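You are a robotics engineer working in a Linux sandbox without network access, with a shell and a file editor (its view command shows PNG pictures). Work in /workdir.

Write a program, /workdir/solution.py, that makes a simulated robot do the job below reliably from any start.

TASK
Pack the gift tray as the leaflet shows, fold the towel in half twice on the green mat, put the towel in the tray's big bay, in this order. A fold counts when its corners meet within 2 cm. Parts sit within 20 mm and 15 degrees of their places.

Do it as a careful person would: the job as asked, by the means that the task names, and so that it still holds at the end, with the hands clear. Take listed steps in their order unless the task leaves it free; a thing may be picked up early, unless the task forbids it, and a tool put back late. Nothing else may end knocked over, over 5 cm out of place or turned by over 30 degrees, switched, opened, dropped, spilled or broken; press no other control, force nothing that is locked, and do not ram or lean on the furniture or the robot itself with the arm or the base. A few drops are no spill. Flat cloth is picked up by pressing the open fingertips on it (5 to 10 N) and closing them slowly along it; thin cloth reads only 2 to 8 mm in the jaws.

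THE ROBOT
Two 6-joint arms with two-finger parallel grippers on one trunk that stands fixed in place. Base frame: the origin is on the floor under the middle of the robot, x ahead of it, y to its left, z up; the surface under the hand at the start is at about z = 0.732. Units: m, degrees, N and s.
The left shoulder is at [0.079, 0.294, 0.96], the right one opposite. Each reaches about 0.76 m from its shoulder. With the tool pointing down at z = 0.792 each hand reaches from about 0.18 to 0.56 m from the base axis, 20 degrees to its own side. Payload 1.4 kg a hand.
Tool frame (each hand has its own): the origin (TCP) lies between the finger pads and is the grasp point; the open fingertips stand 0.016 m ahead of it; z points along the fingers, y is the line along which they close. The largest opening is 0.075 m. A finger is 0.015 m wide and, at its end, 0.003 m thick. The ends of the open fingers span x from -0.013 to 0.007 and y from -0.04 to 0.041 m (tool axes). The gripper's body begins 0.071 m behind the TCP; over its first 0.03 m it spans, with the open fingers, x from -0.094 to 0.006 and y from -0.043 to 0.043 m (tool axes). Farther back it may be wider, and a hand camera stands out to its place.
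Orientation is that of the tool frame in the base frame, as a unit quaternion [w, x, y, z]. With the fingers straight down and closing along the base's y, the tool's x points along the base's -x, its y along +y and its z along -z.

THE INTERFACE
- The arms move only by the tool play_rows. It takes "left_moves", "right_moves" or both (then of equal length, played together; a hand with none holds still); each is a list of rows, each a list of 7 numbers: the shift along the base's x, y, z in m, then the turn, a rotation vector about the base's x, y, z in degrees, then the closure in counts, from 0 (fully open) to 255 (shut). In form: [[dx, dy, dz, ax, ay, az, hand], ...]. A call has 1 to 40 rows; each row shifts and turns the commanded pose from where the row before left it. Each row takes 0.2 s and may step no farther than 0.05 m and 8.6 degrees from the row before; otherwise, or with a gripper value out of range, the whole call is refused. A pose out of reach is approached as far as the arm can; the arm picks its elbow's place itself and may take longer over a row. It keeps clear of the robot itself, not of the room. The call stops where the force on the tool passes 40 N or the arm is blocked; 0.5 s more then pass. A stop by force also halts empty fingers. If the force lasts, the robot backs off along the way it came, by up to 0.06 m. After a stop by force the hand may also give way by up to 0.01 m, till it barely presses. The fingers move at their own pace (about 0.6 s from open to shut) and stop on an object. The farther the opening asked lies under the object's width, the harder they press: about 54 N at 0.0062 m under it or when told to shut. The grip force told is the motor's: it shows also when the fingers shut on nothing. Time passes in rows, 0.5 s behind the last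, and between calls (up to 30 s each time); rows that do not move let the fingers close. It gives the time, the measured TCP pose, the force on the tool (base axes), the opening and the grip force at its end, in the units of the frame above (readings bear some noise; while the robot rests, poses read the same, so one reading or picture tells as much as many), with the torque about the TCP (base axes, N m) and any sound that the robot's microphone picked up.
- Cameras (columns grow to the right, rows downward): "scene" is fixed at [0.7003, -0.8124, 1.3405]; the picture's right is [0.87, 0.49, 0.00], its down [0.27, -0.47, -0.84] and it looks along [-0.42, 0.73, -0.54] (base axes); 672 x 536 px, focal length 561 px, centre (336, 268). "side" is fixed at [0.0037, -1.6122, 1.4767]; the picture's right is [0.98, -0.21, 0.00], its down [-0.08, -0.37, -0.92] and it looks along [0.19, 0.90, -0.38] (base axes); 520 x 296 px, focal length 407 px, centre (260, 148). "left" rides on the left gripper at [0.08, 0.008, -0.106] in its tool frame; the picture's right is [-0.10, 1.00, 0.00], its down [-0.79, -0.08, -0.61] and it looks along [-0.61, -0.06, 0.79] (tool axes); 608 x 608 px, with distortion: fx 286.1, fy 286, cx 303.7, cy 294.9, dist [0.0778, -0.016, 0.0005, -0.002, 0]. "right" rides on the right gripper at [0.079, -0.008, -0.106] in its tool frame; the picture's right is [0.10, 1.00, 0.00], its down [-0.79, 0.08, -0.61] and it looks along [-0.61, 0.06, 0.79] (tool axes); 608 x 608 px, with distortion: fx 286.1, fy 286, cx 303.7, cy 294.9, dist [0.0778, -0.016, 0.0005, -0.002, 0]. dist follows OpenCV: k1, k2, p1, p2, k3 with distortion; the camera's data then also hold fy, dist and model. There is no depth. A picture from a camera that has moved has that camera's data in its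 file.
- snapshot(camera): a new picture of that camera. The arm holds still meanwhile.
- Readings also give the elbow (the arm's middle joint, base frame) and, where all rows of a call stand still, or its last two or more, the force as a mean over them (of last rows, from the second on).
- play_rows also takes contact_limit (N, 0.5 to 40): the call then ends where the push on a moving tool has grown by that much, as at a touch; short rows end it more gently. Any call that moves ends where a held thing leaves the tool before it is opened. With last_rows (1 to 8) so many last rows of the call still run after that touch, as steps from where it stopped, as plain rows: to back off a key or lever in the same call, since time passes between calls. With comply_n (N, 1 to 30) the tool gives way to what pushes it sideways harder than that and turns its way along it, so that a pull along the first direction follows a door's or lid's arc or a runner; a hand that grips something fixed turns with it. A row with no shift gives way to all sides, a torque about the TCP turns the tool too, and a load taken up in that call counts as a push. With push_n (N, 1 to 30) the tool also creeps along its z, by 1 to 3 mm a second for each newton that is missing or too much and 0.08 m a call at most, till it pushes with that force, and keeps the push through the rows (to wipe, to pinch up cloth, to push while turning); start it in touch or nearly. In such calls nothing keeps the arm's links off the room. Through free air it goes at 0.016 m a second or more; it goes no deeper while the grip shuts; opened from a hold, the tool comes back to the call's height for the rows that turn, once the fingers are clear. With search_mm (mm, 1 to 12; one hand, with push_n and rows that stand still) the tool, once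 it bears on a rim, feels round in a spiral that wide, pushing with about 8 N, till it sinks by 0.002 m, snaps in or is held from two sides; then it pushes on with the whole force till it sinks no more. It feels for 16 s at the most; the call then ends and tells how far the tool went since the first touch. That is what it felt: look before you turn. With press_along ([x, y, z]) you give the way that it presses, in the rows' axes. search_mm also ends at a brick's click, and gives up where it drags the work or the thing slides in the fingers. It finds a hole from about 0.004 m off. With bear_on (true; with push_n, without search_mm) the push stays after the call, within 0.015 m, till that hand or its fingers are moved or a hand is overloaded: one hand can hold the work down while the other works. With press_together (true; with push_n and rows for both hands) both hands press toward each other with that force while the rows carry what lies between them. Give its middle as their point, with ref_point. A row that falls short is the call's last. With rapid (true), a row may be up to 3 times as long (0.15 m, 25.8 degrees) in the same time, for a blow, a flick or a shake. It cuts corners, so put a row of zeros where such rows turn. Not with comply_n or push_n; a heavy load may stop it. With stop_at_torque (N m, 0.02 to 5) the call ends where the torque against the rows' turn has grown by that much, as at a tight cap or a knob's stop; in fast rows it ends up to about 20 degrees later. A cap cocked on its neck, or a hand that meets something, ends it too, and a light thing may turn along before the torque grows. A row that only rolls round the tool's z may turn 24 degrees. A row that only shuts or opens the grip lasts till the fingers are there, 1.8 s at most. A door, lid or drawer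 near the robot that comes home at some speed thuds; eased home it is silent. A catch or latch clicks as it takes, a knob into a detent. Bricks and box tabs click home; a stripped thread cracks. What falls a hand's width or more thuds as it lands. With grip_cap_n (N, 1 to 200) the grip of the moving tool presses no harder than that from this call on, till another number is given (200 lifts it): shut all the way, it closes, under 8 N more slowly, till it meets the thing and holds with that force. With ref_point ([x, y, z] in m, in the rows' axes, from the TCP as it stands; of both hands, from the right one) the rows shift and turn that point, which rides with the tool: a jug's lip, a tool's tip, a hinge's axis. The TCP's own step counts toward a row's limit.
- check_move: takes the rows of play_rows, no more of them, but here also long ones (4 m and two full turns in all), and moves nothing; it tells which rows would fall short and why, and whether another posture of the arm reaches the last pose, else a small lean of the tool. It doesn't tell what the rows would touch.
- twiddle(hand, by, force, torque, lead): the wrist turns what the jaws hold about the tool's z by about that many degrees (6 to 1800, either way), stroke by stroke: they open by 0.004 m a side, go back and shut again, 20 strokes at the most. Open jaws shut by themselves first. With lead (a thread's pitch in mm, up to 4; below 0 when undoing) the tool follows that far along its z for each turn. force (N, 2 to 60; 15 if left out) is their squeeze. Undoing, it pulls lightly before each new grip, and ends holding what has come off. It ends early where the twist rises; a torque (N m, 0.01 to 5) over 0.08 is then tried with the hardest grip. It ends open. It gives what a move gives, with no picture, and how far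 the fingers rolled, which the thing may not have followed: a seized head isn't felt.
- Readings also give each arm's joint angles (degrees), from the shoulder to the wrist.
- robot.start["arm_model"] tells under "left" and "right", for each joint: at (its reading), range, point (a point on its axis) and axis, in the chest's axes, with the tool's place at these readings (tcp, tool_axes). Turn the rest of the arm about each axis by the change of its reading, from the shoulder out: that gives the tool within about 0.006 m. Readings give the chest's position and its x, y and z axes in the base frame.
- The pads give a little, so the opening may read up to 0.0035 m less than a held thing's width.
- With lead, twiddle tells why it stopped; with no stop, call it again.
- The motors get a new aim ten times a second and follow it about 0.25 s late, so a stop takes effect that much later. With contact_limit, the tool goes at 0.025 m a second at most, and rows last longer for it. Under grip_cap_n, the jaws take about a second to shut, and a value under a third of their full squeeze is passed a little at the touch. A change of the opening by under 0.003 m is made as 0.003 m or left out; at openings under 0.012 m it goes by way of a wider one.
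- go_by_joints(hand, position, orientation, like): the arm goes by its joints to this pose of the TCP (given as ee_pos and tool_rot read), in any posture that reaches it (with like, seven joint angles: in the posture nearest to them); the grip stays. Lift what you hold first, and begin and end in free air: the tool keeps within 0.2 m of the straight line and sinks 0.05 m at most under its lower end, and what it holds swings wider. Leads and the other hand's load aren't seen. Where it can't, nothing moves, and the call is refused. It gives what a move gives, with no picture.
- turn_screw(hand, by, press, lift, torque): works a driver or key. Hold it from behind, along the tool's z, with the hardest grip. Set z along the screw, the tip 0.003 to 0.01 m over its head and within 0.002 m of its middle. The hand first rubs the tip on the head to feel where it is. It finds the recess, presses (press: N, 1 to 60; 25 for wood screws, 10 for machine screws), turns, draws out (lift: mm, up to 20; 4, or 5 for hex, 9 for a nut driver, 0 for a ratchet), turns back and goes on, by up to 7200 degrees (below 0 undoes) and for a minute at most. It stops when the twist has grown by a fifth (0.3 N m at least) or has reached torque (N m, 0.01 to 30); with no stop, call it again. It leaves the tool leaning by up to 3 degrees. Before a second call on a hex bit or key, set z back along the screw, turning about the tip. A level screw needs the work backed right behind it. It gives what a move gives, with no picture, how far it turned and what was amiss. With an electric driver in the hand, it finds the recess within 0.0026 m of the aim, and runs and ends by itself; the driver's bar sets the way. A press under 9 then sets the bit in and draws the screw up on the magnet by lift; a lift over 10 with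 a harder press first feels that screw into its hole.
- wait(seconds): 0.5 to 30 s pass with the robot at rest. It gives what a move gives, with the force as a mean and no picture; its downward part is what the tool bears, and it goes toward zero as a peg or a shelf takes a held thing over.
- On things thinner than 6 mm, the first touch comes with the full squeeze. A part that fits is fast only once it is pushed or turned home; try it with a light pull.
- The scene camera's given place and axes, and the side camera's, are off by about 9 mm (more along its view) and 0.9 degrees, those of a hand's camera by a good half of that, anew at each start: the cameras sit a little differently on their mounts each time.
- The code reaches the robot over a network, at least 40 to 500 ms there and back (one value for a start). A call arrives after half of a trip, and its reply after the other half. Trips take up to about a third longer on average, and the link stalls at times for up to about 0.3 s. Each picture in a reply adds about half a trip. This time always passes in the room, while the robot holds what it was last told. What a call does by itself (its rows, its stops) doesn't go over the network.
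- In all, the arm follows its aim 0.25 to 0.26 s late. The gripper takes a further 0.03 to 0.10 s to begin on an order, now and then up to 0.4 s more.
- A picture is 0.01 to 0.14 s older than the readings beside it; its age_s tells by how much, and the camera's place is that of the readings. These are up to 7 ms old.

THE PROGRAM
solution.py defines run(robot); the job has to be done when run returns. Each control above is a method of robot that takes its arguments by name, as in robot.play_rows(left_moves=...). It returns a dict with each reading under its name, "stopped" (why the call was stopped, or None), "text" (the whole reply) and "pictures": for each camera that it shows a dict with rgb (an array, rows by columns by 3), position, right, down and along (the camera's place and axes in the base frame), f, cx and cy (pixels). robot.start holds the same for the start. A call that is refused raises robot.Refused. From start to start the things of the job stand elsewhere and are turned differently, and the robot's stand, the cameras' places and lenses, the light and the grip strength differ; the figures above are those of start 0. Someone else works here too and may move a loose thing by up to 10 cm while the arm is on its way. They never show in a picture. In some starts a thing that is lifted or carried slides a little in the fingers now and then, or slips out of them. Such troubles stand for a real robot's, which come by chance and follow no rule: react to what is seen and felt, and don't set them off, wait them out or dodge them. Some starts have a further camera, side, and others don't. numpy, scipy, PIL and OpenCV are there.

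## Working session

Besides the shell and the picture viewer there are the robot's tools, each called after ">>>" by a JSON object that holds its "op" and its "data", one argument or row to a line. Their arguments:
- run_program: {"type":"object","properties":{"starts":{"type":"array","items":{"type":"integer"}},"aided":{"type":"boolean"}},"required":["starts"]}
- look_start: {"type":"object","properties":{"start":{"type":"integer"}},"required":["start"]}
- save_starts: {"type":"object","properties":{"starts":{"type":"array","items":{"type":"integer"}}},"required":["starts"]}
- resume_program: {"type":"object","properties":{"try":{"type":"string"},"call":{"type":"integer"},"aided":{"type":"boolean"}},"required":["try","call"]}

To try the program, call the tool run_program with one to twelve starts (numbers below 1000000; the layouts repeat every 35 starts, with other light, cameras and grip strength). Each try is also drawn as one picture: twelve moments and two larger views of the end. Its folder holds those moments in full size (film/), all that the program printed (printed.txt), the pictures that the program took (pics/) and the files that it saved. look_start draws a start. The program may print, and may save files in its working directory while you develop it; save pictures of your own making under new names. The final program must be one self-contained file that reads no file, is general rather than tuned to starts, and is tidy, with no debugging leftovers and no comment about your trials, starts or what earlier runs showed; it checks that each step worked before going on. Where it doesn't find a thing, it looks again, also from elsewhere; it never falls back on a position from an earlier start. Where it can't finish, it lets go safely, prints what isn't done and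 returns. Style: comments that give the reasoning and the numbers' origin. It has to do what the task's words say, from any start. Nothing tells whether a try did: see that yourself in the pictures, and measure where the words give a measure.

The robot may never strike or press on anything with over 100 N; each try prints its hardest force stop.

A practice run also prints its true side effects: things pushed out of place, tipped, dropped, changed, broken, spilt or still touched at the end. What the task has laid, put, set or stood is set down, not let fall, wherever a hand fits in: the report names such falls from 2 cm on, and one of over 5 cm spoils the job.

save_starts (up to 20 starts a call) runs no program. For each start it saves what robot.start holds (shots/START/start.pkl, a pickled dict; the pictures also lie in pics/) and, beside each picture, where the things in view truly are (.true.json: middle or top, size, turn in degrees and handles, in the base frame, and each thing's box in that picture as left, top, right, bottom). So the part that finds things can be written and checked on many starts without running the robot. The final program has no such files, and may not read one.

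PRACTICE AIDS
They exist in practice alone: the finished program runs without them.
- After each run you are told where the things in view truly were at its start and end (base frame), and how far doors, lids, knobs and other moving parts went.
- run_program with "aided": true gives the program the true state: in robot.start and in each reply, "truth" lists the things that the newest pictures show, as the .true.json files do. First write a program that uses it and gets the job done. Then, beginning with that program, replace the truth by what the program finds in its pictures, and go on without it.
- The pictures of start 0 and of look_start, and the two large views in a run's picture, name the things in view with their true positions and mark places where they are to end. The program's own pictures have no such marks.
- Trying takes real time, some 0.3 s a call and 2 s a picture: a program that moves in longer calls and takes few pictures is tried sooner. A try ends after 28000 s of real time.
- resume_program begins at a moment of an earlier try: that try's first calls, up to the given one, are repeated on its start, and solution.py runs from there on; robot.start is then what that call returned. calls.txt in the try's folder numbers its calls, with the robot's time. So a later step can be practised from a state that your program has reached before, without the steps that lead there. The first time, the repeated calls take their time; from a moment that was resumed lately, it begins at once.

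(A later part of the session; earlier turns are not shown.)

```bash
cd /workdir; cat src/k_towel.py
```

```text
# ---------------------------------------------------------------------------------------------
# The towel
# ---------------------------------------------------------------------------------------------

LAYER, LOOSE_LAYER = 0.0033, 0.006       # one layer of the towel, pressed and lying loose
OUTSIDE = 0.008          # the outer fingertip lands on the mat this far beyond the edge it pinches
PRESS = {"push_n": 7, "press_along": [0, 0, -1]}      # in the middle of the range that picks up flat cloth
# By the number of layers: how far from the corner the edge is pinched, the opening it takes to
# gather all the layers, the least that the jaws read when they hold them, and how far beyond the
# fingertips the edge comes to lie when they let go.
Bite = collections.namedtuple("Bite", "inset opening least flap pinned release")
BITES = {1: Bite(0.030, 0.032, 0.0015, 0.007, False, [(0.044, 0.07)]),
         2: Bite(0.040, 0.046, 0.0052, 0.026, True, [(0.015, 0.008), (0.031, 0.012), (0.057, 0.05)]),
         4: Bite(0.050, 0.074, 0.0098, 0.060, False, [(OPEN, 0.07)])}
Hold = collections.namedtuple("Hold", "inset farthest")
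# The towel's edges, by the way they face in its own axes. Two of them add up to a corner.
FAR, NEAR, LEFT, RIGHT = np.array([(1, 0), (-1, 0), (0, 1), (0, -1)])
CORNERS = list(itertools.product((-1, 1), repeat=2))
HOP_STEPS = 24
DESCENT = {1: 0.9, 2: 0.9, 4: 0.9}
BAY_MIDDLE, BAY_HALF = np.array([0.0, 0.090]), np.array([0.130, 0.090])      # the big bay, in the tray's axes


def patch(origin, first, second, cells, spacing):
    """Points on a grid that reaches so many cells to both sides of its origin, along two directions."""
    u, v = np.mgrid[-cells[0]:cells[0] + 1, -cells[1]:cells[1] + 1] * spacing
    return origin + u[..., None] * first + v[..., None] * second


def fingertips(tool):
    return carry(tool, (0, 0, FINGERTIP_Z))


def steepest_first(views, point):
    """The views that look down on a point within 53 degrees of the vertical."""
    slopes = [(-unit(point - view.camera[:3, 3])[2], view) for view in views]
    return [view for slope, view in sorted(slopes, key=lambda pair: -pair[0]) if slope > 0.6]


def hop(start, end, height, descent=0.9):
    """Tool poses that take a pinched edge over: low, so that the layer below is not dragged along."""
    length = np.linalg.norm((end - start)[:2, 3])
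    return [shifted(blend(start, end, share), min(height, 1.2 * share * length, descent * (1 - share) * length) * UP)
            for share in np.linspace(0, 1, HOP_STEPS + 1)[1:]]


class Towel:
    """The towel on the mat: a rectangle with its x away from the robot, of one or more layers."""

    def __init__(self, scene):
        self.scene, self.arms = scene, scene.arms
        self.layers, self.half = 1, TOWEL_HALF
        self.frame, self.space, self.views, self.corners = None, None, [], {}

    def direction(self, facing):
        return self.frame[:3, :2] @ facing

    def corner(self, outward, along):
        return self.corners[tuple(outward + along)]

    # ---- Seeing it

    def covers(self, view, points):
        """1 at points of the mat that a view shows under the towel, -1 at bare ones, 0 at hidden ones.

        Glare on the table is as white as the stripes, so off the mat only blue counts.
        """
        on_mat = (np.abs(carry(inverse(self.arms.calibration.mat), points)[..., :2]) < MAT_HALF - 0.002).all(-1)
        cloth, blue = (np.float32(view.clear * (2.0 * mask - 1)) for mask in (~(view.green | view.table | view.wood), view.blue))
        # A point is under the towel only if the towel is seen above it at all heights of the pile.
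        levels = [view.project(points + height * UP) for height in (0.001, self.layers * LOOSE_LAYER - 0.001)]
        return np.min([np.where(on_mat, sample(cloth, pixels), sample(blue, pixels)) for pixels in levels], axis=0)

    def find_corner(self, views, guess, which):
        """The corner within 4 cm of a guess; None if no view shows one.

        A square of cloth with a bare border on two sides scores 1, a straight edge only 0.75.
        """
        points = patch(guess, *(self.frame[:3, :2] * which).T, (54, 54), 0.001)
        u, v = np.mgrid[-14:15, -14:15]
        inside, border = np.maximum(u, v) < 0, (np.maximum(u, v) > 0) & (np.maximum(u, v) < 7)
        for view in steepest_first(views, guess):
            covered = self.covers(view, points)
            scores = sum(cv2.filter2D(np.float32(sign * covered > 0.5), -1, part / part.sum() / 2)
                         for sign, part in ((1, inside), (-1, border)))[14:-14, 14:-14]
            if scores.max() > 0.86:
                return points[14:-14, 14:-14][scores > scores.max() - 0.005].mean(0)
        return None

    def find_edge(self, views, point, outward):
        """Where the towel ends on a line through a point, within 2 cm of it; None if no view shows it."""
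        points = patch(point, self.direction(outward), np.cross(UP, self.direction(outward)), (48, 24), 0.0005)
        for view in steepest_first(views, point):
            covered = self.covers(view, points).mean(1)
            k = covered.cumsum().argmax()
            if 8 <= k < len(covered) - 9 and covered[k - 8:k].mean() > 0.3 and covered[k + 1:k + 9].mean() < -0.3:
                return points[k:k + 2].mean((0, 1))
        return None

    def measure(self):
        """Look at the towel from above, find its rectangle, and then each of the corners."""
        self.space, self.views = self.scene.space(), []

        def look_at(spot, distance):
            self.views += filter(None, [self.scene.look_at(spot, distance, steep=True)])

        for side in (LEFT, RIGHT):
            look_at(carry(self.frame, np.r_[0.6 * side * self.half, 0]), 0.28)
        points = np.dstack([TABLE_GRID.points, np.full(TABLE_GRID.shape, MAT_Z)])
        covered = sum((self.covers(view, points) for view in self.views), np.zeros(TABLE_GRID.shape))
        covered[(np.abs(TABLE_GRID.local(self.arms.calibration.mat)) > MAT_HALF + 0.005).any(-1)] = -0.5
        x, y, yaw = find_rectangle(covered, self.half, yaw_of(self.frame) + np.arange(-30, 31, 2))
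        self.frame = flat_pose(x, y, MAT_Z, yaw)
        beyond = (np.abs(TABLE_GRID.local(self.frame)) - self.half).max(-1)
        if max(np.sum(covered[beyond < -0.012] < -0.5), np.sum(covered[beyond > 0.02] > 0.5)) > 0.03 * np.sum(beyond < 0):
            raise Trouble("the towel does not lie on the mat as it should")
        for which in CORNERS:
            guess = carry(self.frame, np.r_[which * self.half, 0])
            if self.find_corner(self.views, guess, which) is None:
                look_at(guess, 0.2)
            self.corners[which] = guess
            self.update_corner(self.views, which)

    def edge_point(self, outward, along):
        """The point of the edge that faces `outward` that is a bite's inset from the edge `along`."""
        point = self.corner(outward, along) - BITES[self.layers].inset * self.direction(along)
        found = self.find_edge(self.views, point, outward)
        return point if found is None else found

    def update_corner(self, views, which):
        """Where layers lie askew, their corner is taken to be where their outermost edges cross."""
        found = self.find_corner(views, self.corners[tuple(which)], which)
        corner = self.corners[tuple(which)] if found is None else found
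        for outward, along in itertools.permutations(np.diag(which)):
            point = corner - 0.02 * self.direction(along)
            edge = self.find_edge(views, point, outward)
            corner = corner if edge is None else corner + edge - point
        self.corners[tuple(which)] = corner

    # ---- Holding it

    def usable(self, hand, tool, opening):
        """Whether the arm can come down to this pose at the cloth."""
        path = self.arms.reach(hand, [shifted(tool, height * UP) for height in (0.0, 0.008, 0.05)], room=3.0)
        return path is not None and all(self.arms.headroom(hand, joints, self.space, margin, width) > 0 for joints, margin, width
                                        in zip(path[1:], (0.004, TRAVEL_MARGIN), (opening, OPEN)))

    def pinch_pose(self, hand, outward, along, skews):
        """The pose in which a hand pinches an edge, facing along it, and its skew.

        The hand is banked so that one fingertip is on the mat and the other on the cloth. It is
        tilted, and turned outwards by a skew, as far as the arm needs to reach.
        """
        opening, side = BITES[self.layers].opening, outward[1] * along[0] - outward[0] * along[1]
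        point = self.edge_point(outward, along) + (0.001 + self.layers * LAYER / 2) * UP
        bank = math.degrees(math.asin(self.layers * LAYER / opening))
        for skew, tilt in sorted(itertools.product(skews, range(-24, 45, 4)), key=lambda a: a[0] + 1.2 * abs(a[1] - 8)):
            closing = rot_z(-side * skew) @ self.direction(outward)
            tool = tip_pose(point + (OUTSIDE - opening / 2) * closing,
                            math.degrees(math.atan2(closing[1], closing[0])) + 90 * side, tilt, side * bank)
            if self.usable(hand, tool, opening):
                return tool, skew
        raise Trouble(f"the {hand} hand cannot reach the towel's edge")

    def gather(self, hands, outward, **options):
        """Shut the jaws step by step while the hands follow their outer fingers; tells why it stopped.

        So the inner fingertip pins the cloth to the mat: dragged along, it would slip on it. The
        steps are 4 mm, but under 12 mm they are 6: there, the gripper may leave a small one out.
        """
        arms, bite, poses = self.arms, BITES[self.layers], {}
        steps = np.r_[np.arange(max(arms.opening[hand] for hand in hands) - 0.004, 0.011, -0.004), 0.006, 0, 0]
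        steps = np.repeat(steps, 1 + bite.pinned)      # the hand follows a row after each step
        for hand in hands:
            way = arms.tool(hand)[:3, 1] * np.sign(arms.tool(hand)[:3, 1] @ self.direction(outward))
            changes = np.minimum(np.maximum(steps[:-1], bite.least) - arms.opening[hand], 0)
            poses[hand] = [pose(bite.pinned * change / 2 * way) for change in np.r_[0, 0, changes]]
        return arms.send(poses, dict.fromkeys(hands, steps), **options)

    def pinch(self, outward, corners, tools):
        """Gather an edge between the fingertips and lift it a little.

        Returns how far from its corner each hand holds it; None if one holds nothing.
        """
        arms, bite, hands = self.arms, BITES[self.layers], list(tools)
        for hand in HANDS:
            if hand != hands[0]:
                arms.travel(hand, PARKED[hand], self.space)
        for hand, along in corners.items():
            arms.travel(hand, arms.reach(hand, [shifted(tools[hand], 0.05 * UP)])[0], self.space)
            planned, view = self.edge_point(outward, along), self.scene.look(hand)
            seen = self.find_edge([view], planned, outward)
            if seen is not None and np.linalg.norm(seen - planned) > 0.012:
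                return None
        arms.grip(hands, bite.opening, rows=2)
        for height in (0.008, 0.008, 0.0):
            arms.move({hand: [shifted(tool, height * UP)] for hand, tool in tools.items()}, pace=0.3)
        arms.grip(hands, bite.opening, rows=5, **PRESS)
        insets = {hand: (self.corner(outward, along) - fingertips(arms.tool(hand))) @ self.direction(along)
                  for hand, along in corners.items()}
        if self.gather(hands, outward):      # the press stays while the jaws shut, unless a stop ends it
            self.gather(hands, outward, **PRESS)
        track = {hand: [fingertips(arms.tool(hand))] for hand in hands}
        for _ in range(2):      # the first stroke may do no more than take back the press
            arms.move({hand: [shifted(arms.tool(hand), (tools[hand][2, 3] + 0.02 - arms.tool(hand)[2, 3]) * UP)]
                       for hand in hands}, pace=0.3)
            for hand in hands:
                track[hand].append(fingertips(arms.tool(hand)))
        if self.holds(hands):
            return {hand: Hold(insets[hand], max(track[hand], key=self.direction(outward).dot)) for hand in hands}
        self.let_go(tools)
        return None

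    def holds(self, hands):
        return all(self.arms.opening[hand] > BITES[self.layers].least and self.arms.squeeze[hand] > 5 for hand in hands)

    def let_go(self, tools):
        """Lay the pinched cloth down at these poses, open the jaws slowly and rise from it."""
        arms = self.arms
        for _ in range(2):
            arms.move({hand: [tool] for hand, tool in tools.items()}, pace=0.3)
        for opening, height in BITES[self.layers].release:
            arms.grip(list(tools), opening, rows=4)
            for hand in tools:
                arms.rise(hand, height)

    def left_behind(self, view, outward, along):
        """Whether a view shows cloth still lying at a corner that should have been lifted."""
        inward = -self.direction(outward), -self.direction(along)
        return self.covers(view, patch(self.corner(outward, along) + 0.012 * sum(inward), *inward, (8, 8), 0.001)).mean() > 0.6

    # ---- Folding it

    def landing_point(self, outward, along, inset, flap):
        """Where the fingertips have to go for the corner they hold to meet the opposite one."""
        offset = self.direction(flap * outward - inset * along)
        return self.corner(-outward, along) + offset + (0.007 + self.layers * LAYER) * UP

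    def flap(self, outward, along, hold):
        """How far beyond the fingertips a held edge will come to lie.

        A single layer is gathered now more, now less. But the pinch draws it taut, so what is
        missing between the opposite edge and the fingertips is in the jaws; 0.7 of that unrolls.
        """
        if self.layers > 1:
            return BITES[self.layers].flap
        taut = (hold.farthest - self.corner(-outward, along)) @ self.direction(outward)
        return 0.7 * np.clip(2 * np.abs(outward) @ self.half - taut, 0.010, 0.032)

    def landing_pose(self, hand, outward, along, start, skew, height):
        """The pose in which a hand lays the edge it has pinched on the opposite one.

        Turned over, the cloth has its skew mirrored. The hand leans so that the edge falls outwards.
        """
        side, across = outward[1] * along[0] - outward[0] * along[1], self.direction(outward)
        point = self.landing_point(outward, along, BITES[self.layers].inset, BITES[self.layers].flap)
        heading = math.degrees(math.atan2(across[1], across[0]))
        options = itertools.product(range(-10, 50, 5), range(-40, 25, 5), range(-24, 45, 4))
        for turn, bank, tilt in sorted(options, key=lambda a: 1.5 * abs(a[0] - skew) + abs(a[1] - 15) + abs(a[2] - 8)):
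            tool = tip_pose(point, heading + side * (90 + turn), tilt, -side * bank)
            if self.usable(hand, tool, 0.03) and self.arms.reach(hand, hop(start, tool, height, DESCENT[self.layers]), -1.0) is not None:
                return tool
        raise Trouble(f"the {hand} hand cannot lay the towel's edge down")

    def try_to_fold(self, outward, corners, skews, height, bias):
        """One attempt at a fold. If the cloth is not held, it is laid back; tells whether it is over."""
        arms, starts, ends = self.arms, {}, {}
        for hand, along in corners.items():
            starts[hand], skew = self.pinch_pose(hand, outward, along, skews)
            ends[hand] = self.landing_pose(hand, outward, along, starts[hand], skew, height)
        holds = self.pinch(outward, corners, starts)
        if holds is None:
            return False
        paths = {hand: hop(arms.tool(hand), ends[hand], height, DESCENT[self.layers]) for hand in corners}
        last = round(0.075 / self.half[abs(outward[1])] / 2 * HOP_STEPS)      # the steps of the last 75 mm
        arms.move({hand: path[:-last] for hand, path in paths.items()}, pace=0.4)
        # The lower layer slides on the mat as it is pinched and lifted, so see where it is now.
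        shifts, lost = {}, not self.holds(corners)
        for hand, along in corners.items():
            view = self.scene.look(hand)
            self.update_corner([view], along - outward)
            lost |= self.left_behind(view, outward, along)
            landing = self.landing_point(outward, along, holds[hand].inset, self.flap(outward, along, holds[hand]))
            shifts[hand] = (landing + self.direction(bias[hand]) - fingertips(ends[hand])) * (1, 1, 0)
        if lost:
            arms.move({hand: hop(arms.tool(hand), starts[hand], 0.02) for hand in corners}, pace=0.4)
            self.let_go(starts)
            return False
        for hand, shift in shifts.items():
            paths[hand] = [shifted(tool, share * shift) for tool, share in zip(paths[hand][-last:], np.linspace(0.4, 1, last))]
        arms.move(paths, pace=0.3)
        self.let_go({hand: path[-1] for hand, path in paths.items()})
        return True

    def fold(self, outward, corners, skews, height, bias):
        """Take the edge that faces `outward` over to the opposite one; each hand holds one corner."""
        for _ in range(4):
            if self.try_to_fold(outward, corners, skews, height, bias):
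                break
            self.measure()
        else:
            raise Trouble("the towel could not be held")
        self.frame = shifted(self.frame, -self.direction(outward * self.half / 2))
        self.layers, self.half = 2 * self.layers, self.half * (1 - np.abs(outward) / 2)
        self.measure()

    def fold_first(self):
        """The far edge onto the near one, with both hands.

        The hands part by 6 mm to take up slack. The upper layer is laid a little to the right, as
        the second fold will push its left edge out by 16 mm on the inside of the bend.
        """
        self.frame = self.arms.calibration.mat
        self.measure()
        self.fold(FAR, {"right": RIGHT, "left": LEFT}, range(0, 50, 5), 0.055,
                  {"right": 0.012 * RIGHT + 0.008 * NEAR, "left": 0.006 * RIGHT})

    def fold_second(self):
        """The left end onto the right one, held near its loose corners."""
        self.fold(LEFT, {"left": NEAR}, [0], 0.08, {"left": 0.001 * RIGHT + 0.002 * NEAR})

    # ---- Putting it in the tray

    def hanging_pose(self, point, heading, lean=0):
        """The pose in which the right hand holds the towel at this point, as near to this lean as it can."""
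        options = itertools.product(range(-20, 50, 5), range(-45, 46, 5))
        for tilt, bank in sorted(options, key=lambda a: abs(a[0] - 5) + abs(a[1] - lean)):
            tool = tip_pose(point, heading, tilt, bank)
            joints = self.arms.reach("right", [tool], room=4.0)
            if joints is not None and self.arms.headroom("right", joints[0], self.space, 0.004, 0.012) > 0:
                return tool
        raise Trouble("the right hand cannot carry the towel to the tray")

    def try_to_lift(self):
        """Pinch the end with the four corners and peel it up; tells whether the towel hangs from the hand."""
        arms, tools = self.arms, {"right": self.pinch_pose("right", RIGHT, NEAR, [0])[0]}
        spot = self.edge_point(RIGHT, NEAR) + self.direction(0.09 * LEFT)
        peeled, hanging = (self.hanging_pose(spot + height * UP, yaw_of(self.frame)) for height in (0.075, 0.205))
        if self.pinch(RIGHT, {"right": NEAR}, tools) is None:
            return False
        arms.move({"right": [peeled]}, pace=0.4)
        if self.left_behind(self.scene.look("right"), RIGHT, NEAR) or not self.holds(["right"]):
            self.let_go(tools)
            return False
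        arms.move({"right": [hanging]}, pace=0.5)
        return True

    def stow(self):
        """Lay the hanging towel along the big bay, its crease first, so that the corners stay together."""
        arms, tray, bite = self.arms, self.arms.calibration.tray, BITES[self.layers]
        # The towel hangs with its middle under the jaws, and ends with its middle in that of the bay.
        x, y = self.half[1] - bite.flap - 0.003, BAY_MIDDLE[1] - self.half[0] + bite.inset
        way = [(x - 0.125, BAY_MIDDLE[1], 0.2, 0), (x - 0.125, BAY_MIDDLE[1], 0.145, 0), (x, y, 0.028, 12)]
        over, touching, laid = (self.hanging_pose(carry(tray, point), yaw_of(tray) + 90, lean) for *point, lean in way)
        for _ in range(4):
            if self.try_to_lift():
                break
            self.measure()
        else:
            raise Trouble("the folded towel could not be held")
        arms.follow({"right": joint_line(arms.joints["right"], arms.reach("right", [over])[0])}, pace=0.5)
        arms.move({"right": pose_line(over, touching, laid)[1:]}, pace=0.3)
        self.let_go({"right": laid})
        self.check_stowed()

    def check_stowed(self):
        """The folded towel has to hide its own area of the bay's floor, and nothing of the rim."""
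        tray = self.arms.calibration.tray
        view = self.scene.look_at(carry(tray, np.r_[BAY_MIDDLE, 0]), 0.28, steep=True) or self.scene.look("right")
        cells = patch(np.r_[BAY_MIDDLE, TRAY_TOP_Z - TRAY_FLOOR_Z], *np.eye(3)[:2], (53, 37), 0.0025)
        beyond = (np.abs(cells[..., :2] - BAY_MIDDLE) - BAY_HALF).max(-1)
        on_rim, inside = (sample(np.float32(view.blue), view.project(carry(tray, cells - drop * UP))) for drop in (0, 0.008))
        share = inside[beyond < 0].mean() * BAY_HALF.prod() / self.half.prod()
        if on_rim[beyond > 0].mean() > 0.1 or not 0.6 < share < 1.15:      # a sixth of the towel is white
            raise Trouble("the towel does not lie folded in the big bay")
```

```bash
cd /workdir; cat dev/e17.py; echo ------; cat dev/e12.py; echo ------; cat dev/e18.py; echo -----; cat dev/t_s1.py; echo ----; cat dev/e15.py; echo; cat dev/aid.py
```

```text
# towel only, with structured records
import random,os
R=random.Random(os.urandom(8)); REC=[]
def local(arms,F): return inverse(arms.calibration.mat)@F
def rec(kind,T,hands=(),snap=False,**k):
    arms=T.arms; tap=arms.robot
    if snap:
        for h in hands: T.scene.look(h)
    t=tap.T.get('towel'); c=None if t is None else carry(inverse(arms.calibration.mat)@gauge(arms,tap.T),np.array(t.get('own_corners') or t['corners']))
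    REC.append(dict(kind=kind,n=tap.n,layers=T.layers,truth=c,frame=local(arms,T.frame),seen={w:carry(inverse(arms.calibration.mat),p) for w,p in T.corners.items()},
        tool={h:local(arms,arms.tool(h)) for h in hands},w={h:arms.opening[h] for h in hands},G={h:arms.squeeze[h] for h in hands},F={h:arms.force[h] for h in hands},J={h:arms.joints[h] for h in hands},mat=arms.calibration.mat,tray=arms.calibration.tray,**k))
    pickle.dump(dict(rec=REC,V=VAR),open('rec.pkl','wb'))
TW=[]; VAR={}
spy(Towel,'__init__',lambda T,a,r,t:TW.append(T))
spy(Towel,'measure',lambda T,a,r,t:rec('measured',T))
spy(Towel,'pinch',lambda T,a,r,t:rec('pinched',T,list(a[2]),snap=bool(r),ok=r and {h:(p.inset,carry(inverse(T.arms.calibration.mat),p.farthest)) for h,p in r.items()},planned={h:local(T.arms,p) for h,p in a[2].items()}))
spy(Towel,'let_go',lambda T,a,r,t:rec('left',T,list(a[0]),planned={h:local(T.arms,p) for h,p in a[0].items()}))
spy(Towel,'stow',lambda T,a,r,t:rec('stowed',T))
_send=Arms.send
def _s(s,poses,openings,**o):
    hs=list(poses); last=openings[hs[0]][-1]; T=TW and TW[-1].frame is not None and TW[-1]
    shut=T and last==0 and s.opening[hs[0]]>.025; opens=T and last>0 and s.asked_opening[hs[0]]==0
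    if shut: rec('pressed',T,hs)
    if opens: rec('landed',T,hs,snap=True)
    r=_send(s,poses,openings,**o)
    if shut: rec('shut',T,hs,stopped=r)
    if opens: rec('opened',T,hs)
    return r
Arms.send=_s
def _f1(T,a,r,t): L=tcorners(T.arms.robot,T.arms); out('F1',(L[1]-L[0])[:2].round(),(L[2]-L[3])[:2].round())
def _f2(T,a,r,t): L=tcorners(T.arms.robot,T.arms); out('F2',(L[1:]-L[0])[:,:2].round().astype(int).tolist(),flat_spread(L))
def _st(T,a,r,t): L=tcorners(T.arms.robot,T.arms); out('FS',(L[1:]-L[0])[:,:2].round().astype(int).tolist(),flat_spread(L))
spy(Towel,'fold_first',_f1); spy(Towel,'fold_second',_f2); spy(Towel,'stow',_st)
def choose(): pass
def experiment(tap,arms):
    choose(); out('VARIANT',VAR); sc=Scene(arms); sc.explore(); T=Towel(sc); checkpoint(tap,T)
    T.fold_first(); T.fold_second(); T.stow(); withdraw(sc)
------
def mm(arms,p): return (carry(inverse(arms.calibration.mat),p)*1e3).round(1).tolist()
def tcorners(tap,arms,label='',snap=False):
    if snap and 'towel' in tap.T: tap.snapshot('scene')
    if 'towel' not in tap.T: return np.zeros((4,3))
    t=tap.T['towel']; G=gauge(arms,tap.T); c=carry(G,np.array(t.get('own_corners') or t['corners']))
    L=carry(inverse(arms.calibration.mat),c)*1e3; d=lambda i,j:(L[i]-L[j])[:2].round().astype(int).tolist()
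    out('TOWEL',label,L.round().astype(int).tolist(),'c1-c0',d(1,0),'c2-c3',d(2,3),'c2-c0',d(2,0),'c3-c0',d(3,0))
    return L
def flat_spread(L): return round(max(np.linalg.norm((a-b)[:2]) for a in L for b in L))
def _meas(T,a,r,t):
    f=inverse(T.arms.calibration.mat)@T.frame; out('MEASURED',T.layers,(f[:2,3]*1e3).round(),round(yaw_of(f),1),[mm(T.arms,c)[:2] for c in T.corners.values()]); tcorners(T.arms.robot,T.arms,'m%d'%T.layers)
    T.arms.robot.log[-1].update(towel=(T.layers,T.frame,T.half))
spy(Towel,'measure',_meas)
def _pinch(T,a,r,t):
    out('PINCH' if r else '!PINCH FAILED',T.layers,[T.arms.opening[h] for h in a[2]],r and {h:round(p.inset*1e3,1) for h,p in r.items()},'corners',[mm(T.arms,T.corner(a[0],al))[:2] for al in a[1].values()])
spy(Towel,'pinch',_pinch)
spy(Towel,'left_behind',lambda T,a,r,t:r and out('!LEFT BEHIND'))
def _pose(T,a,r,t,n):
    R=(r[0] if isinstance(r,tuple) else r); out(n,a[0] if isinstance(a[0],str) else '',mm(T.arms,carry(R,(0,0,.016))),'z',R[:3,2].round(2),'y',R[:3,1].round(2),r[1] if isinstance(r,tuple) else '')
for _n in ('pinch_pose','landing_pose','hanging_pose'): spy(Towel,_n,lambda T,a,r,t,_n=_n:_pose(T,a,r,t,_n))
_look=Scene.look
def _tl(s,h):
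    v=_look(s,h)
    if getattr(s,'tw',0) and s.arms.opening[h]<.015: tcorners(s.arms.robot,s.arms,'held'); out('  tip',mm(s.arms,carry(v.tool,(0,0,.016))))
    return v
Scene.look=_tl
_grip=Arms.grip
def _tg(s,hands,opening,rows=1,**o):
    rel=rows==4 and opening>.04 and 'towel' in s.robot.T and getattr(s,'tw',0)
    if rel:
        for h in hands: s.picture(h)
        tcorners(s.robot,s,'landed'); out('  LANDED',{h:mm(s,carry(s.tool(h),(0,0,.016))) for h in hands})
    return _grip(s,hands,opening,rows,**o)
Arms.grip=_tg
def variant(options):
    import os,random; v=random.Random(os.urandom(8)).choice(options); out('VARIANT',v); print('V',v,end=' '); return v
def towel_part(tap,sc):
    arms=sc.arms; sc.tw=arms.tw=1; T=Towel(sc); T.measure(); checkpoint(tap,T)
    T.fold(FAR,{'right':RIGHT,'left':LEFT},range(0,50,5),.055,{'right':.012*RIGHT,'left':.003*RIGHT}); checkpoint(tap,T); L=tcorners(tap,arms); print('F1',(L[1]-L[0])[:2].round(),(L[2]-L[3])[:2].round(),end=' ')
    T.fold(LEFT,{'left':NEAR},[0],.08,{'left':.001*RIGHT}); checkpoint(tap,T); L=tcorners(tap,arms); print('F2',(L[1:]-L[0])[:,:2].round().astype(int).tolist(),flat_spread(L),end=' ')
    globals()['PEEL']=variant((0.,.05,.09)); T.stow(); sc.look_at(carry(arms.calibration.tray,(0,.09,0)),.28,steep=True); L=tcorners(tap,arms,'stowed'); print('S',(L[1:]-L[0])[:,:2].round().astype(int).tolist(),flat_spread(L))
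    for h in HANDS: sc.go(h,PARKED[h])
def experiment(tap,arms):
    sc=Scene(arms); sc.explore(); towel_part(tap,sc)
------
# stow by the crease end, practised on the mat first
def cycle(T,p,final):
    arms,tray=T.arms,T.arms.calibration.tray
    BITES[4]=Bite(p['inset'],p['opening'],.0098,.06,p['pinned'],[(OPEN,.07)])
    rec('cycle',T,p=p,final=final); out('CYCLE',p,final)
    tool=T.pinch_pose('right',LEFT,NEAR,[0])[0]; d=T.direction(LEFT); bite=p['opening']-OUTSIDE
    G=T.edge_point(LEFT,NEAR)-bite*d; Lh=.197-bite; h=yaw_of(T.frame)
    peeled,hanging=(T.hanging_pose(G-a*d+z*UP,h,-10) for a,z in((.025,.075),(.085,.2)))
    if final: E,d,h=carry(tray,(.115-Lh-p['drag'],BAY_MIDDLE[1]-T.half[0]+p['inset'],0)),-tray[:3,0],yaw_of(tray)+90
    else:
        mat=arms.calibration.mat; d,h=mat[:3,1],yaw_of(mat); E=carry(mat,(-.125+p['inset'],-.19+Lh,0))
    S=E-(Lh+p['drag'])*d
    over,touching,low,laid=(T.hanging_pose(x,h,b) for x,b in((S+.2*UP,-5),(S+(Lh+.015)*UP,-5),(E-p['flat']*d+(p['z']+.003)*UP,p['lean']),(E+p['z']*UP,p['lean'])))
    if T.pinch(LEFT,{'right':NEAR},{'right':tool}) is None: T.measure(); return False
    arms.move({'right':[peeled]},pace=.4); arms.move({'right':[hanging]},pace=.5); rec('hanging',T,['right'],snap=True)
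    arms.follow({'right':joint_line(arms.joints['right'],arms.reach('right',[over])[0])},pace=.5)
    arms.move({'right':pose_line(over,touching,low,laid)[1:]},pace=.3)
    T.let_go({'right':laid})
    if final:
        try: T.check_stowed()
        except Trouble as e: out('!CHECK',e)
        rec('stowed',T)
    else:
        T.frame=arms.calibration.mat@flat_pose(-.06,-.095,0,0); T.measure()
    return True
def pick():
    o,pin=R.choice(((.074,True),(.05,True),(.06,True),(.06,False)))
    return dict(inset=.062,opening=o,pinned=pin,drag=.02,flat=.02,z=R.choice((.016,.026)),lean=-12)
def experiment(tap,arms):
    VAR['d']=DESCENT[2]=R.choice((.9,1.4)); sc=Scene(arms); sc.explore(); T=Towel(sc); checkpoint(tap,T)
    T.fold_first(); T.fold_second()
    for k in range(2): cycle(T,pick(),False)
    for k in range(3):
        if cycle(T,pick(),True): break
    withdraw(sc)
-----
from rc import *
ims=[]
for n,V,R in recs([sys.argv[1]]):
    c=cycle(R,4)
    if not c: continue
    f=lambda v:str(np.round(v).astype(int).tolist()).replace(' ','')
    tl=c['landed']['tool']['right']; A=tip(c['landed'],'right'); ini=c['measured']['truth']*1e3; P=tip(c['pressed'],'right')
    rot=lambda d:np.c_[-d[:,1],d[:,0],d[:,2]]
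    print(n,'axes z',tl[:3,2].round(2),'ini',f(rot(ini-P)),'pinched',f(rot(c['pinched']['truth']*1e3-tip(c['pinched'],'right'))),'landed',f(c['landed']['truth']*1e3-A),'fin',f(c['after']['truth']*1e3-A),'Az %.0f'%A[2])
    if n.split('_')[1] in sys.argv[2:]:
        d=pickle.load(open(f'/workdir/runs/{n.replace("_","_start")}/log.pkl','rb')); byn={e['n']:e for e in d['log']}
        for k in('measured','pinched','landed','after'):
            ims.append(cv2.resize(byn[max(m for m in byn if m<=c[k]['n'])]['pic']['rgb'][:450,80:530],(450,450)))
        del d
sheet(ims,4)
----
# the whole job, with logs
import resource
SC=[]
spy(Scene,'__init__',lambda s,a,r,t:SC.append(s))
def rss(): return resource.getrusage(resource.RUSAGE_SELF).ru_maxrss//1024
spy(Scene,'explore',lambda s,a,r,t:(checkpoint(s.arms.robot,s),out('RSS',rss())))
_pack=pack
def pack(sc,p): _pack(sc,p); checkpoint(sc.arms.robot,sc)
def _f1(T,a,r,t): L=tcorners(T.arms.robot,T.arms); out('F1',(L[1]-L[0])[:2].round(),(L[2]-L[3])[:2].round()); checkpoint(T.arms.robot,T)
def _f2(T,a,r,t): L=tcorners(T.arms.robot,T.arms); out('F2',(L[1:]-L[0])[:,:2].round().astype(int).tolist(),flat_spread(L)); checkpoint(T.arms.robot,T)
def _st(T,a,r,t): L=tcorners(T.arms.robot,T.arms); out('FS',(L[1:]-L[0])[:,:2].round().astype(int).tolist(),flat_spread(L))
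spy(Towel,'fold_first',_f1); spy(Towel,'fold_second',_f2); spy(Towel,'stow',_st)
def experiment(tap,arms):
    try: real_run(tap)
    except Exception: out(traceback.format_exc()); print(traceback.format_exc()[-300:])
    out('RSS',rss()); tap.snapshot('scene'); sc=SC[0]; txt=[]
    for p in sc.parts:
        F,t=part_truth(tap,sc.arms,p)
        if F is not None: F=inverse(sc.arms.calibration.tray)@F; txt+=[p.name,((F[:2,3]-p.place)*1e3).round(),round(yaw_of(F))]
    out('PARTS',*txt); return sc.arms

# ---- development harness (never part of the final program)
import pickle, time, traceback
np.set_printoptions(linewidth=220,suppress=True,precision=4)
def out(*a):
    with open('out.txt','a') as f: print(*a,file=f)
class Tap:
    """logs calls and keeps pictures"""
    def __init__(s,robot):
        s.robot=robot; s.start=robot.start; s.Refused=robot.Refused; s.log=[]; s.last=robot.start; s.T={}; s.n=0; s.t0=time.time(); s.note(robot.start)
    def note(s,r):
        T=r.get('truth') or []; T=T['things'] if isinstance(T,dict) else T
        for t in T: s.T[t['name']]=t
        return T
    def play_rows(s,**k):
        t=time.time(); r=s.robot.play_rows(**k); s.last=r; s.n+=1
        hs=[h for h in HANDS if h+'_moves' in k]
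        out('#%d t%.1f (%.0f+%.1f)'%(s.n,r['t'],t-s.t0,time.time()-t),len(k[hs[0]+'_moves']),{a:b for a,b in k.items() if 'moves' not in a} or '',*[x for h in hs for x in (h[0],r[h+'_ee_pos'],np.delete(r[h+'_joint angles'],2).round().astype(int),'F',r[h+'_contact_force'],'w',r[h+'_gripper_width'],r[h+'_grasp_force'])],r['stopped'] or '', [l for l in r['text'].split('\n') if 'sound' in l.lower() or 'heard' in l.lower()] or '')
        return r
    def snapshot(s,camera):
        t=time.time(); r=s.robot.snapshot(camera=camera); s.n+=1; T=s.note(r)
        s.log.append(dict(n=s.n,cam=camera,pic=dict(r['pictures'][camera]),truth=T,read={k:v for k,v in s.last.items() if k not in('pictures','truth','text')}))
        out('#%d snap'%s.n,camera,'idx',len(s.log)-1,'(%.1f)'%(time.time()-t))
        return r
    def save(s,**extra):
        pickle.dump(dict(log=s.log,T=s.T,**extra),open('log.pkl','wb'))
_pic=Arms.picture
def _picture(self,hand):
    v=_pic(self,hand); self.robot.log[-1].update(joints=v.joints,slack=v.slack,opening=v.opening,view=None); return v
Arms.picture=_picture
def gauge(arms,T):
    m=T['green mat']; return arms.calibration.mat@inverse(flat_pose(*m['top'][:2],MAT_Z,wrap(m['yaw']+90,180)))
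NAMES=['blue left-foot slide','blue right-foot slide','soap bar','nail brush','bubble bath']
real_run=run
def run(robot):
    tap=Tap(robot); arms=Arms(tap)
    try: arms=experiment(tap,arms) or arms
    except Exception: out(traceback.format_exc()); print(traceback.format_exc().strip().split("\n")[-1])
    tap.save(state=arms.calibration.state,cov=arms.calibration.covariance,gains=arms.gains)
def checkpoint(tap,obj):
    class P(pickle.Pickler):
        def persistent_id(s,o):
            if o is tap: return 'tap'
            if isinstance(o,type) and o.__name__ in globals() and globals()[o.__name__] is o: return 'cls:'+o.__name__
    with open('ck_%d.pkl'%tap.n,'wb') as f: P(f).dump((obj,tap.T))
    out('CHECKPOINT',tap.n)
def restore(tap,run,n):
    class U(pickle.Unpickler):
        def persistent_load(s,p): return tap if p=='tap' else globals()[p[4:]]
    obj,T=U(open(f'/workdir/runs/{run}/ck_{n}.pkl','rb')).load(); tap.T={**T,**tap.T}; tap.n=n; return obj
```

```bash
cd /workdir; cat src/e_arms.py src/l_job.py
```

```text
# ---------------------------------------------------------------------------------------------
# Moving the arms
# ---------------------------------------------------------------------------------------------

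ROW_SHIFT, ROW_TURN = 0.040, 7.0     # per row at full pace, safely under 0.05 m and 8.6 degrees
STRETCHED_ELBOW = 50.0
TRAVEL_MARGIN = 0.010                # the hand trails its path by about this much at full pace


def joint_line(*corners):
    """Joint angles along straight lines between the corners, at most 2 degrees apart."""
    return np.vstack([np.linspace(a, b, 2 + int(np.abs(b - a).max() / 2))
                      for a, b in zip(corners, corners[1:])])


def pose_line(*corners):
    """Poses along straight lines between the corners, at most 8 mm and 3 degrees apart."""
    poses = [corners[0]]
    for a, b in zip(corners, corners[1:]):
        distance, angle = gap(a, b)
        count = 1 + int(max(distance / 0.008, angle / 3))
        poses += [blend(a, b, k / count) for k in range(1, count + 1)]
    return poses


class Arms:
    """Both arms, commanded in true coordinates.

    Every move is reckoned from where the readings put the arm, so errors of tracking never add up.
    """

    def __init__(self, robot):
        self.robot = robot
        self.calibration = Calibration()
        self.joints, self.opening, self.squeeze, self.force = {}, {}, {}, {}
        self.slack = {hand: np.zeros(6) for hand in HANDS}
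        self.asked_opening = {hand: OPEN for hand in HANDS}
        self.gains = {hand: np.ones(3) for hand in HANDS}      # each camera's white balance
        self.read(robot.start)

    def read(self, reply):
        for hand in HANDS:
            joints = np.delete(reply[hand + "_joint angles"], 2)
            moved = joints - self.joints.get(hand, joints)
            self.slack[hand] = np.where(abs(moved) > 0.25, -BACKLASH * np.sign(moved), self.slack[hand])
            self.joints[hand] = joints
            self.opening[hand] = reply[hand + "_gripper_width"]
            self.squeeze[hand] = reply[hand + "_grasp_force"]
            self.force[hand] = np.array(reply[hand + "_contact_force"])

    def tool(self, hand):
        return self.calibration.true_tool(hand, self.joints[hand], self.slack[hand])

    def reach(self, hand, tools, room=1.0):
        """The joint angles along a run of tool poses; None if the arm cannot follow it."""
        path = []
        for tool in tools:
            joints = self.calibration.joints_for(hand, tool)
            if joint_room(joints) < room or (path and np.abs(joints - path[-1]).max() > 60):
                return None
            path.append(joints)

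    def above(self, hand, tool, height):
        """The pose that much higher, drawn in a little if the arm is at full stretch; else None."""
        inward = unit((ARM_BASE[hand] - tool[:3, 3]) * (1, 1, 0))
        poses = (shifted(tool, height * UP + pull * inward) for pull in np.arange(0, 0.005 + abs(height) / 3, 0.003))
        return next((lifted for lifted in poses if self.reach(hand, [lifted]) is not None), None)

    def headroom(self, hand, joints, space, margin, opening, load=()):
        """How far the arm, and a load given in tool axes, stay above things within the margin."""
        tool = self.calibration.true_tool(hand, joints)
        links = carry(tool @ inverse(arm_chain(hand, joints)[0]), link_points(hand, joints))
        own = np.vstack([hand_points(round(opening, 3)), np.reshape(load, (-1, 3))])
        points = np.vstack([carry(tool, own), links])
        low, high = OTHER_ARM[hand]
        return -1.0 if ((points > low) & (points < high)).all(1).any() else space.headroom(points, margin)

    def is_free(self, hand, path, space, opening, load=()):
        """Whether a path keeps its distance, which may shrink within 6 degrees of its ends."""
        from_ends = np.minimum(np.abs(path - path[0]).max(1), np.abs(path - path[-1]).max(1))
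        for k in np.argsort(np.arange(len(path)) % 5, kind="stable"):     # coarse first
            margin = TRAVEL_MARGIN if from_ends[k] > 6 else 0.0
            if from_ends[k] > 1 and self.headroom(hand, path[k], space, margin, opening, load) < margin:
                return False
        return True

    def send(self, poses, openings, **options):
        """Play rows through the given poses (as the robot reads them); tells why it stopped."""
        rows = {}
        for hand, run in poses.items():
            closures = np.interp(openings[hand], (0, OPEN), (255, 0))
            rows[hand] = [[*map(float, b[:3, 3] - a[:3, 3]),
                           *map(float, rotation_vector(b[:3, :3] @ a[:3, :3].T)), round(closure)]
                          for a, b, closure in zip(run, run[1:], map(float, closures))]
            self.asked_opening[hand] = openings[hand][-1]
        for first in range(0, max(map(len, rows.values())), 40):
            reply = self.robot.play_rows(
                **{hand + "_moves": rows[hand][first:first + 40] for hand in rows}, **options)
            self.read(reply)
            if reply["stopped"]:
                return reply["stopped"]
        return None

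    def follow(self, paths, pace=1.0, opening=None, **options):
        """Follow joint paths of equal length, starting and ending gently."""
        paths = {hand: np.vstack([self.joints[hand], path]) for hand, path in paths.items()}
        steps = []
        for hand, path in paths.items():
            poses = [arm_chain(hand, joints)[0] for joints in path]
            gaps = np.array([gap(a, b) for a, b in zip(poses, poses[1:])])
            steps.append((gaps / (ROW_SHIFT, ROW_TURN)).max(1) / pace + 1e-9)
        progress = np.r_[0, np.max(steps, axis=0).cumsum()]
        # A row at the end lets the arm come to rest; stretched out, it swings for a second more.
        stretched = min(path[-1, 2] for path in paths.values()) < STRETCHED_ELBOW
        rows = np.r_[0, 0.5, np.ones(int(progress[-1])), 0.5, np.zeros(6 if stretched else 1)].cumsum()
        rows *= progress[-1] / rows[-1]
        poses, openings = {}, {}
        for hand, path in paths.items():
            joints = np.array([np.interp(rows, progress, column) for column in path.T]).T
            poses[hand] = [arm_chain(hand, row)[0] for row in joints]
            openings[hand] = [self.asked_opening[hand] if opening is None else opening] * (len(rows) - 1)
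        return self.send(poses, openings, **options)

    def move(self, runs, pace=0.5, **options):
        """Take each tool in a straight line through its poses; tells why it stopped."""
        count = max(len(pose_line(self.tool(hand), run[0])) for hand, run in runs.items())
        paths = {}
        for hand, run in runs.items():
            lead_in = [blend(self.tool(hand), run[0], k / count) for k in range(1, count)]
            paths[hand] = self.reach(hand, lead_in + list(run), room=-3.0)
            if paths[hand] is None:
                raise Trouble(f"the {hand} arm cannot reach where it should go")
        return self.follow(paths, pace, **options)

    def arrive(self, hand, goal, strokes=3):
        """Go slowly to a pose near things; tells whether nothing kept the tool from getting there.

        Friction leaves a stroke up to 5 mm off, with the arm stretched up to 15 mm, so more strokes
        follow. A stroke that ends much farther off has met something.
        """
        stretched = int(self.joints[hand][2] < STRETCHED_ELBOW)
        limit = 0.020 if stretched else 0.012
        for _ in range(strokes + stretched):
            distance, angle = gap(self.tool(hand), goal)
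            if distance < 0.15 * limit and angle < 1.5:
                break
            if self.move({hand: [goal]}, pace=0.2) or gap(self.tool(hand), goal)[0] > limit:
                return False
        return self.tool(hand)[2, 3] - goal[2, 3] < limit / 2

    def rise(self, hand, height, pace=0.3):
        """Lift or lower the hand, as far as it can be; tells why it stopped."""
        tools = [self.above(hand, self.tool(hand), step) for step in np.linspace(0, height, 7)[1:]]
        tools = [tool for tool in tools if tool is not None]
        return self.move({hand: tools}, pace) if tools else None

    def grip(self, hands, opening, rows=1, **options):
        """Change the opening over a number of rows while the hands stand still."""
        return self.send({hand: [np.eye(4)] * (rows + 1) for hand in hands},
                         {hand: np.linspace(self.asked_opening[hand], opening, rows + 1)[1:]
                          for hand in hands}, **options)

    def route(self, hand, goal, space, opening):
        """A free joint path to the goal: straight if possible, else with the arm drawn up and aside."""
        start = self.joints[hand]

        def aside(joints, up, out=0, swing=0):
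            joints = joints + up * np.array([0, -1, 0.3, 0.4, 0, 0]) + (swing, out, -out, 0, 0, 0)
            return np.clip(joints, JOINT_RANGE[:, 0] + 2, JOINT_RANGE[:, 1] - 2)

        steps = sorted(itertools.product((8, 16, 0, 28), (0, 12, 24, -12), (0, 8, 20, -10)), key=np.linalg.norm)
        detours = [[aside((start + goal) / 2, up)] for up in (0, 8, 16)]
        detours += [[aside(start, *step), aside(goal, *step)] for step in steps]
        detours += [[aside(start, *step), PARKED[hand], aside(goal, *step)] for step in steps]
        paths = (joint_line(start, *detour, goal) for detour in detours)
        return next((path for path in paths if self.is_free(hand, path, space, opening)), None)

    def travel(self, hand, goal, space, opening=OPEN):
        """Take the empty hand through free air to these joint angles."""
        if np.abs(goal - self.joints[hand]).max() < 1 and abs(opening - self.opening[hand]) < 0.004:
            return
        for _ in range(2):
            path = self.route(hand, goal, space, max(opening, self.opening[hand]))
            if path is None:
                raise Trouble(f"the {hand} arm finds no free way")
            stopped = self.follow({hand: path}, opening=opening)
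            if not stopped and gap(self.tool(hand), self.calibration.true_tool(hand, goal))[0] < 0.02:
                return
        raise Trouble(f"the {hand} arm was stopped on its way")

    def picture(self, hand):
        view = View(self.robot.snapshot(camera=hand)["pictures"][hand], hand, self.joints[hand],
                    self.slack[hand], self.opening[hand])
        return self.prepare(view)

    def prepare(self, view):
        view.classify(self.gains[view.hand])
        view.mask_hand(self.calibration.mount(view.hand))
        self.calibration.locate(view)
        return view


def posture(hand, x, y, z, heading, tilt, bank):
    return solve_arm(hand, pose((x, y, z), tool_axes(heading, tilt, bank)))


# Out of the other arm's way and high above everything, in front of the own shoulder.
PARKED = {"left": posture("left", 0.29, 0.31, 0.97, 0, 5, 0),
          "right": posture("right", 0.28, -0.42, 0.97, -25, 5, 0)}


def parking_box(hand):
    """The corners of a box around the parked hand and its wrist, with 2 cm to spare."""
    points = np.vstack([carry(arm_chain(hand, PARKED[hand])[0], hand_points(OPEN)), link_points(hand, PARKED[hand])])
    return points.min(0) - 0.02, points.max(0) + 0.02


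OTHER_ARM = {"left": parking_box("right"), "right": parking_box("left")}

# Where the arms look from before anything is known (x, y, z, heading, tilt, bank): high and near
# the robot. Together these views cover the table and turn every joint both ways.
SURVEY = {"left": [(0.42, 0.30, 1.02, 25, 25, 0), (0.44, 0.20, 1.00, -10, 25, 0),
                   (0.48, 0.29, 0.93, -35, 15, -10), (0.45, 0.06, 0.86, -65, 25, -20),
                   (0.23, 0.03, 0.87, -10, 15, -10), (0.34, 0.20, 1.00, -45, 40, 5),
                   (0.23, 0.23, 0.87, 5, -25, -20), (0.30, 0.26, 0.97, 30, 0, 0)],
          "right": [(0.42, -0.15, 1.00, 10, 25, 0), (0.46, 0.00, 0.98, 95, 35, 0),
                    (0.32, -0.21, 0.92, 95, 10, -30), (0.34, -0.33, 0.87, 70, 30, 15),
                    (0.42, -0.54, 0.90, 35, 15, 0), (0.40, -0.42, 1.00, -15, 20, 0),
                    (0.30, -0.24, 0.88, -65, -5, 30)]}


# ---------------------------------------------------------------------------------------------
# The job
# ---------------------------------------------------------------------------------------------

def check_tray(scene):
    """Look over the packed parts, since one may have pushed another, and set right what is amiss."""
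    for _ in range(3):
        view = scene.look_at(carry(scene.arms.calibration.tray, (0.02, -0.09, 0)), 0.28, steep=True)
        if view is None or all(scene.recheck(part, view) and scene.is_packed(part) for part in scene.parts):
            return
        for part in scene.parts:
            pack(scene, part)


def withdraw(scene):
    """Set down what a hand still holds, and take both hands well clear."""
    arms, space = scene.arms, scene.space()
    for hand in HANDS:
        with contextlib.suppress(Trouble, arms.robot.Refused):
            if arms.squeeze[hand] > 5:
                arms.rise(hand, 0.015 - space.headroom(carry(arms.tool(hand), hand_points(OPEN)), 0.0), pace=0.2)
                arms.grip([hand], OPEN, rows=4)
            if arms.tool(hand)[2, 3] < SAFE_Z - 0.01:
                arms.rise(hand, SAFE_Z - arms.tool(hand)[2, 3])
            arms.travel(hand, PARKED[hand], space)


def run(robot):
    scene = Scene(Arms(robot))
    towel = Towel(scene)
    steps = [("finding the things", scene.explore)]
    steps += [(f"packing the {part.name}", functools.partial(pack, scene, part)) for part in scene.parts]
    steps += [("checking the tray", functools.partial(check_tray, scene)), ("the first fold", towel.fold_first),
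              ("the second fold", towel.fold_second), ("putting the towel in the big bay", towel.stow)]
    try:
        while steps:
            steps[0][1]()
            steps.pop(0)
    except (Trouble, robot.Refused) as trouble:
        print(f"Stopped because {trouble}. Not done: {', '.join(name for name, _ in steps)}.")
    finally:
        withdraw(scene)
```

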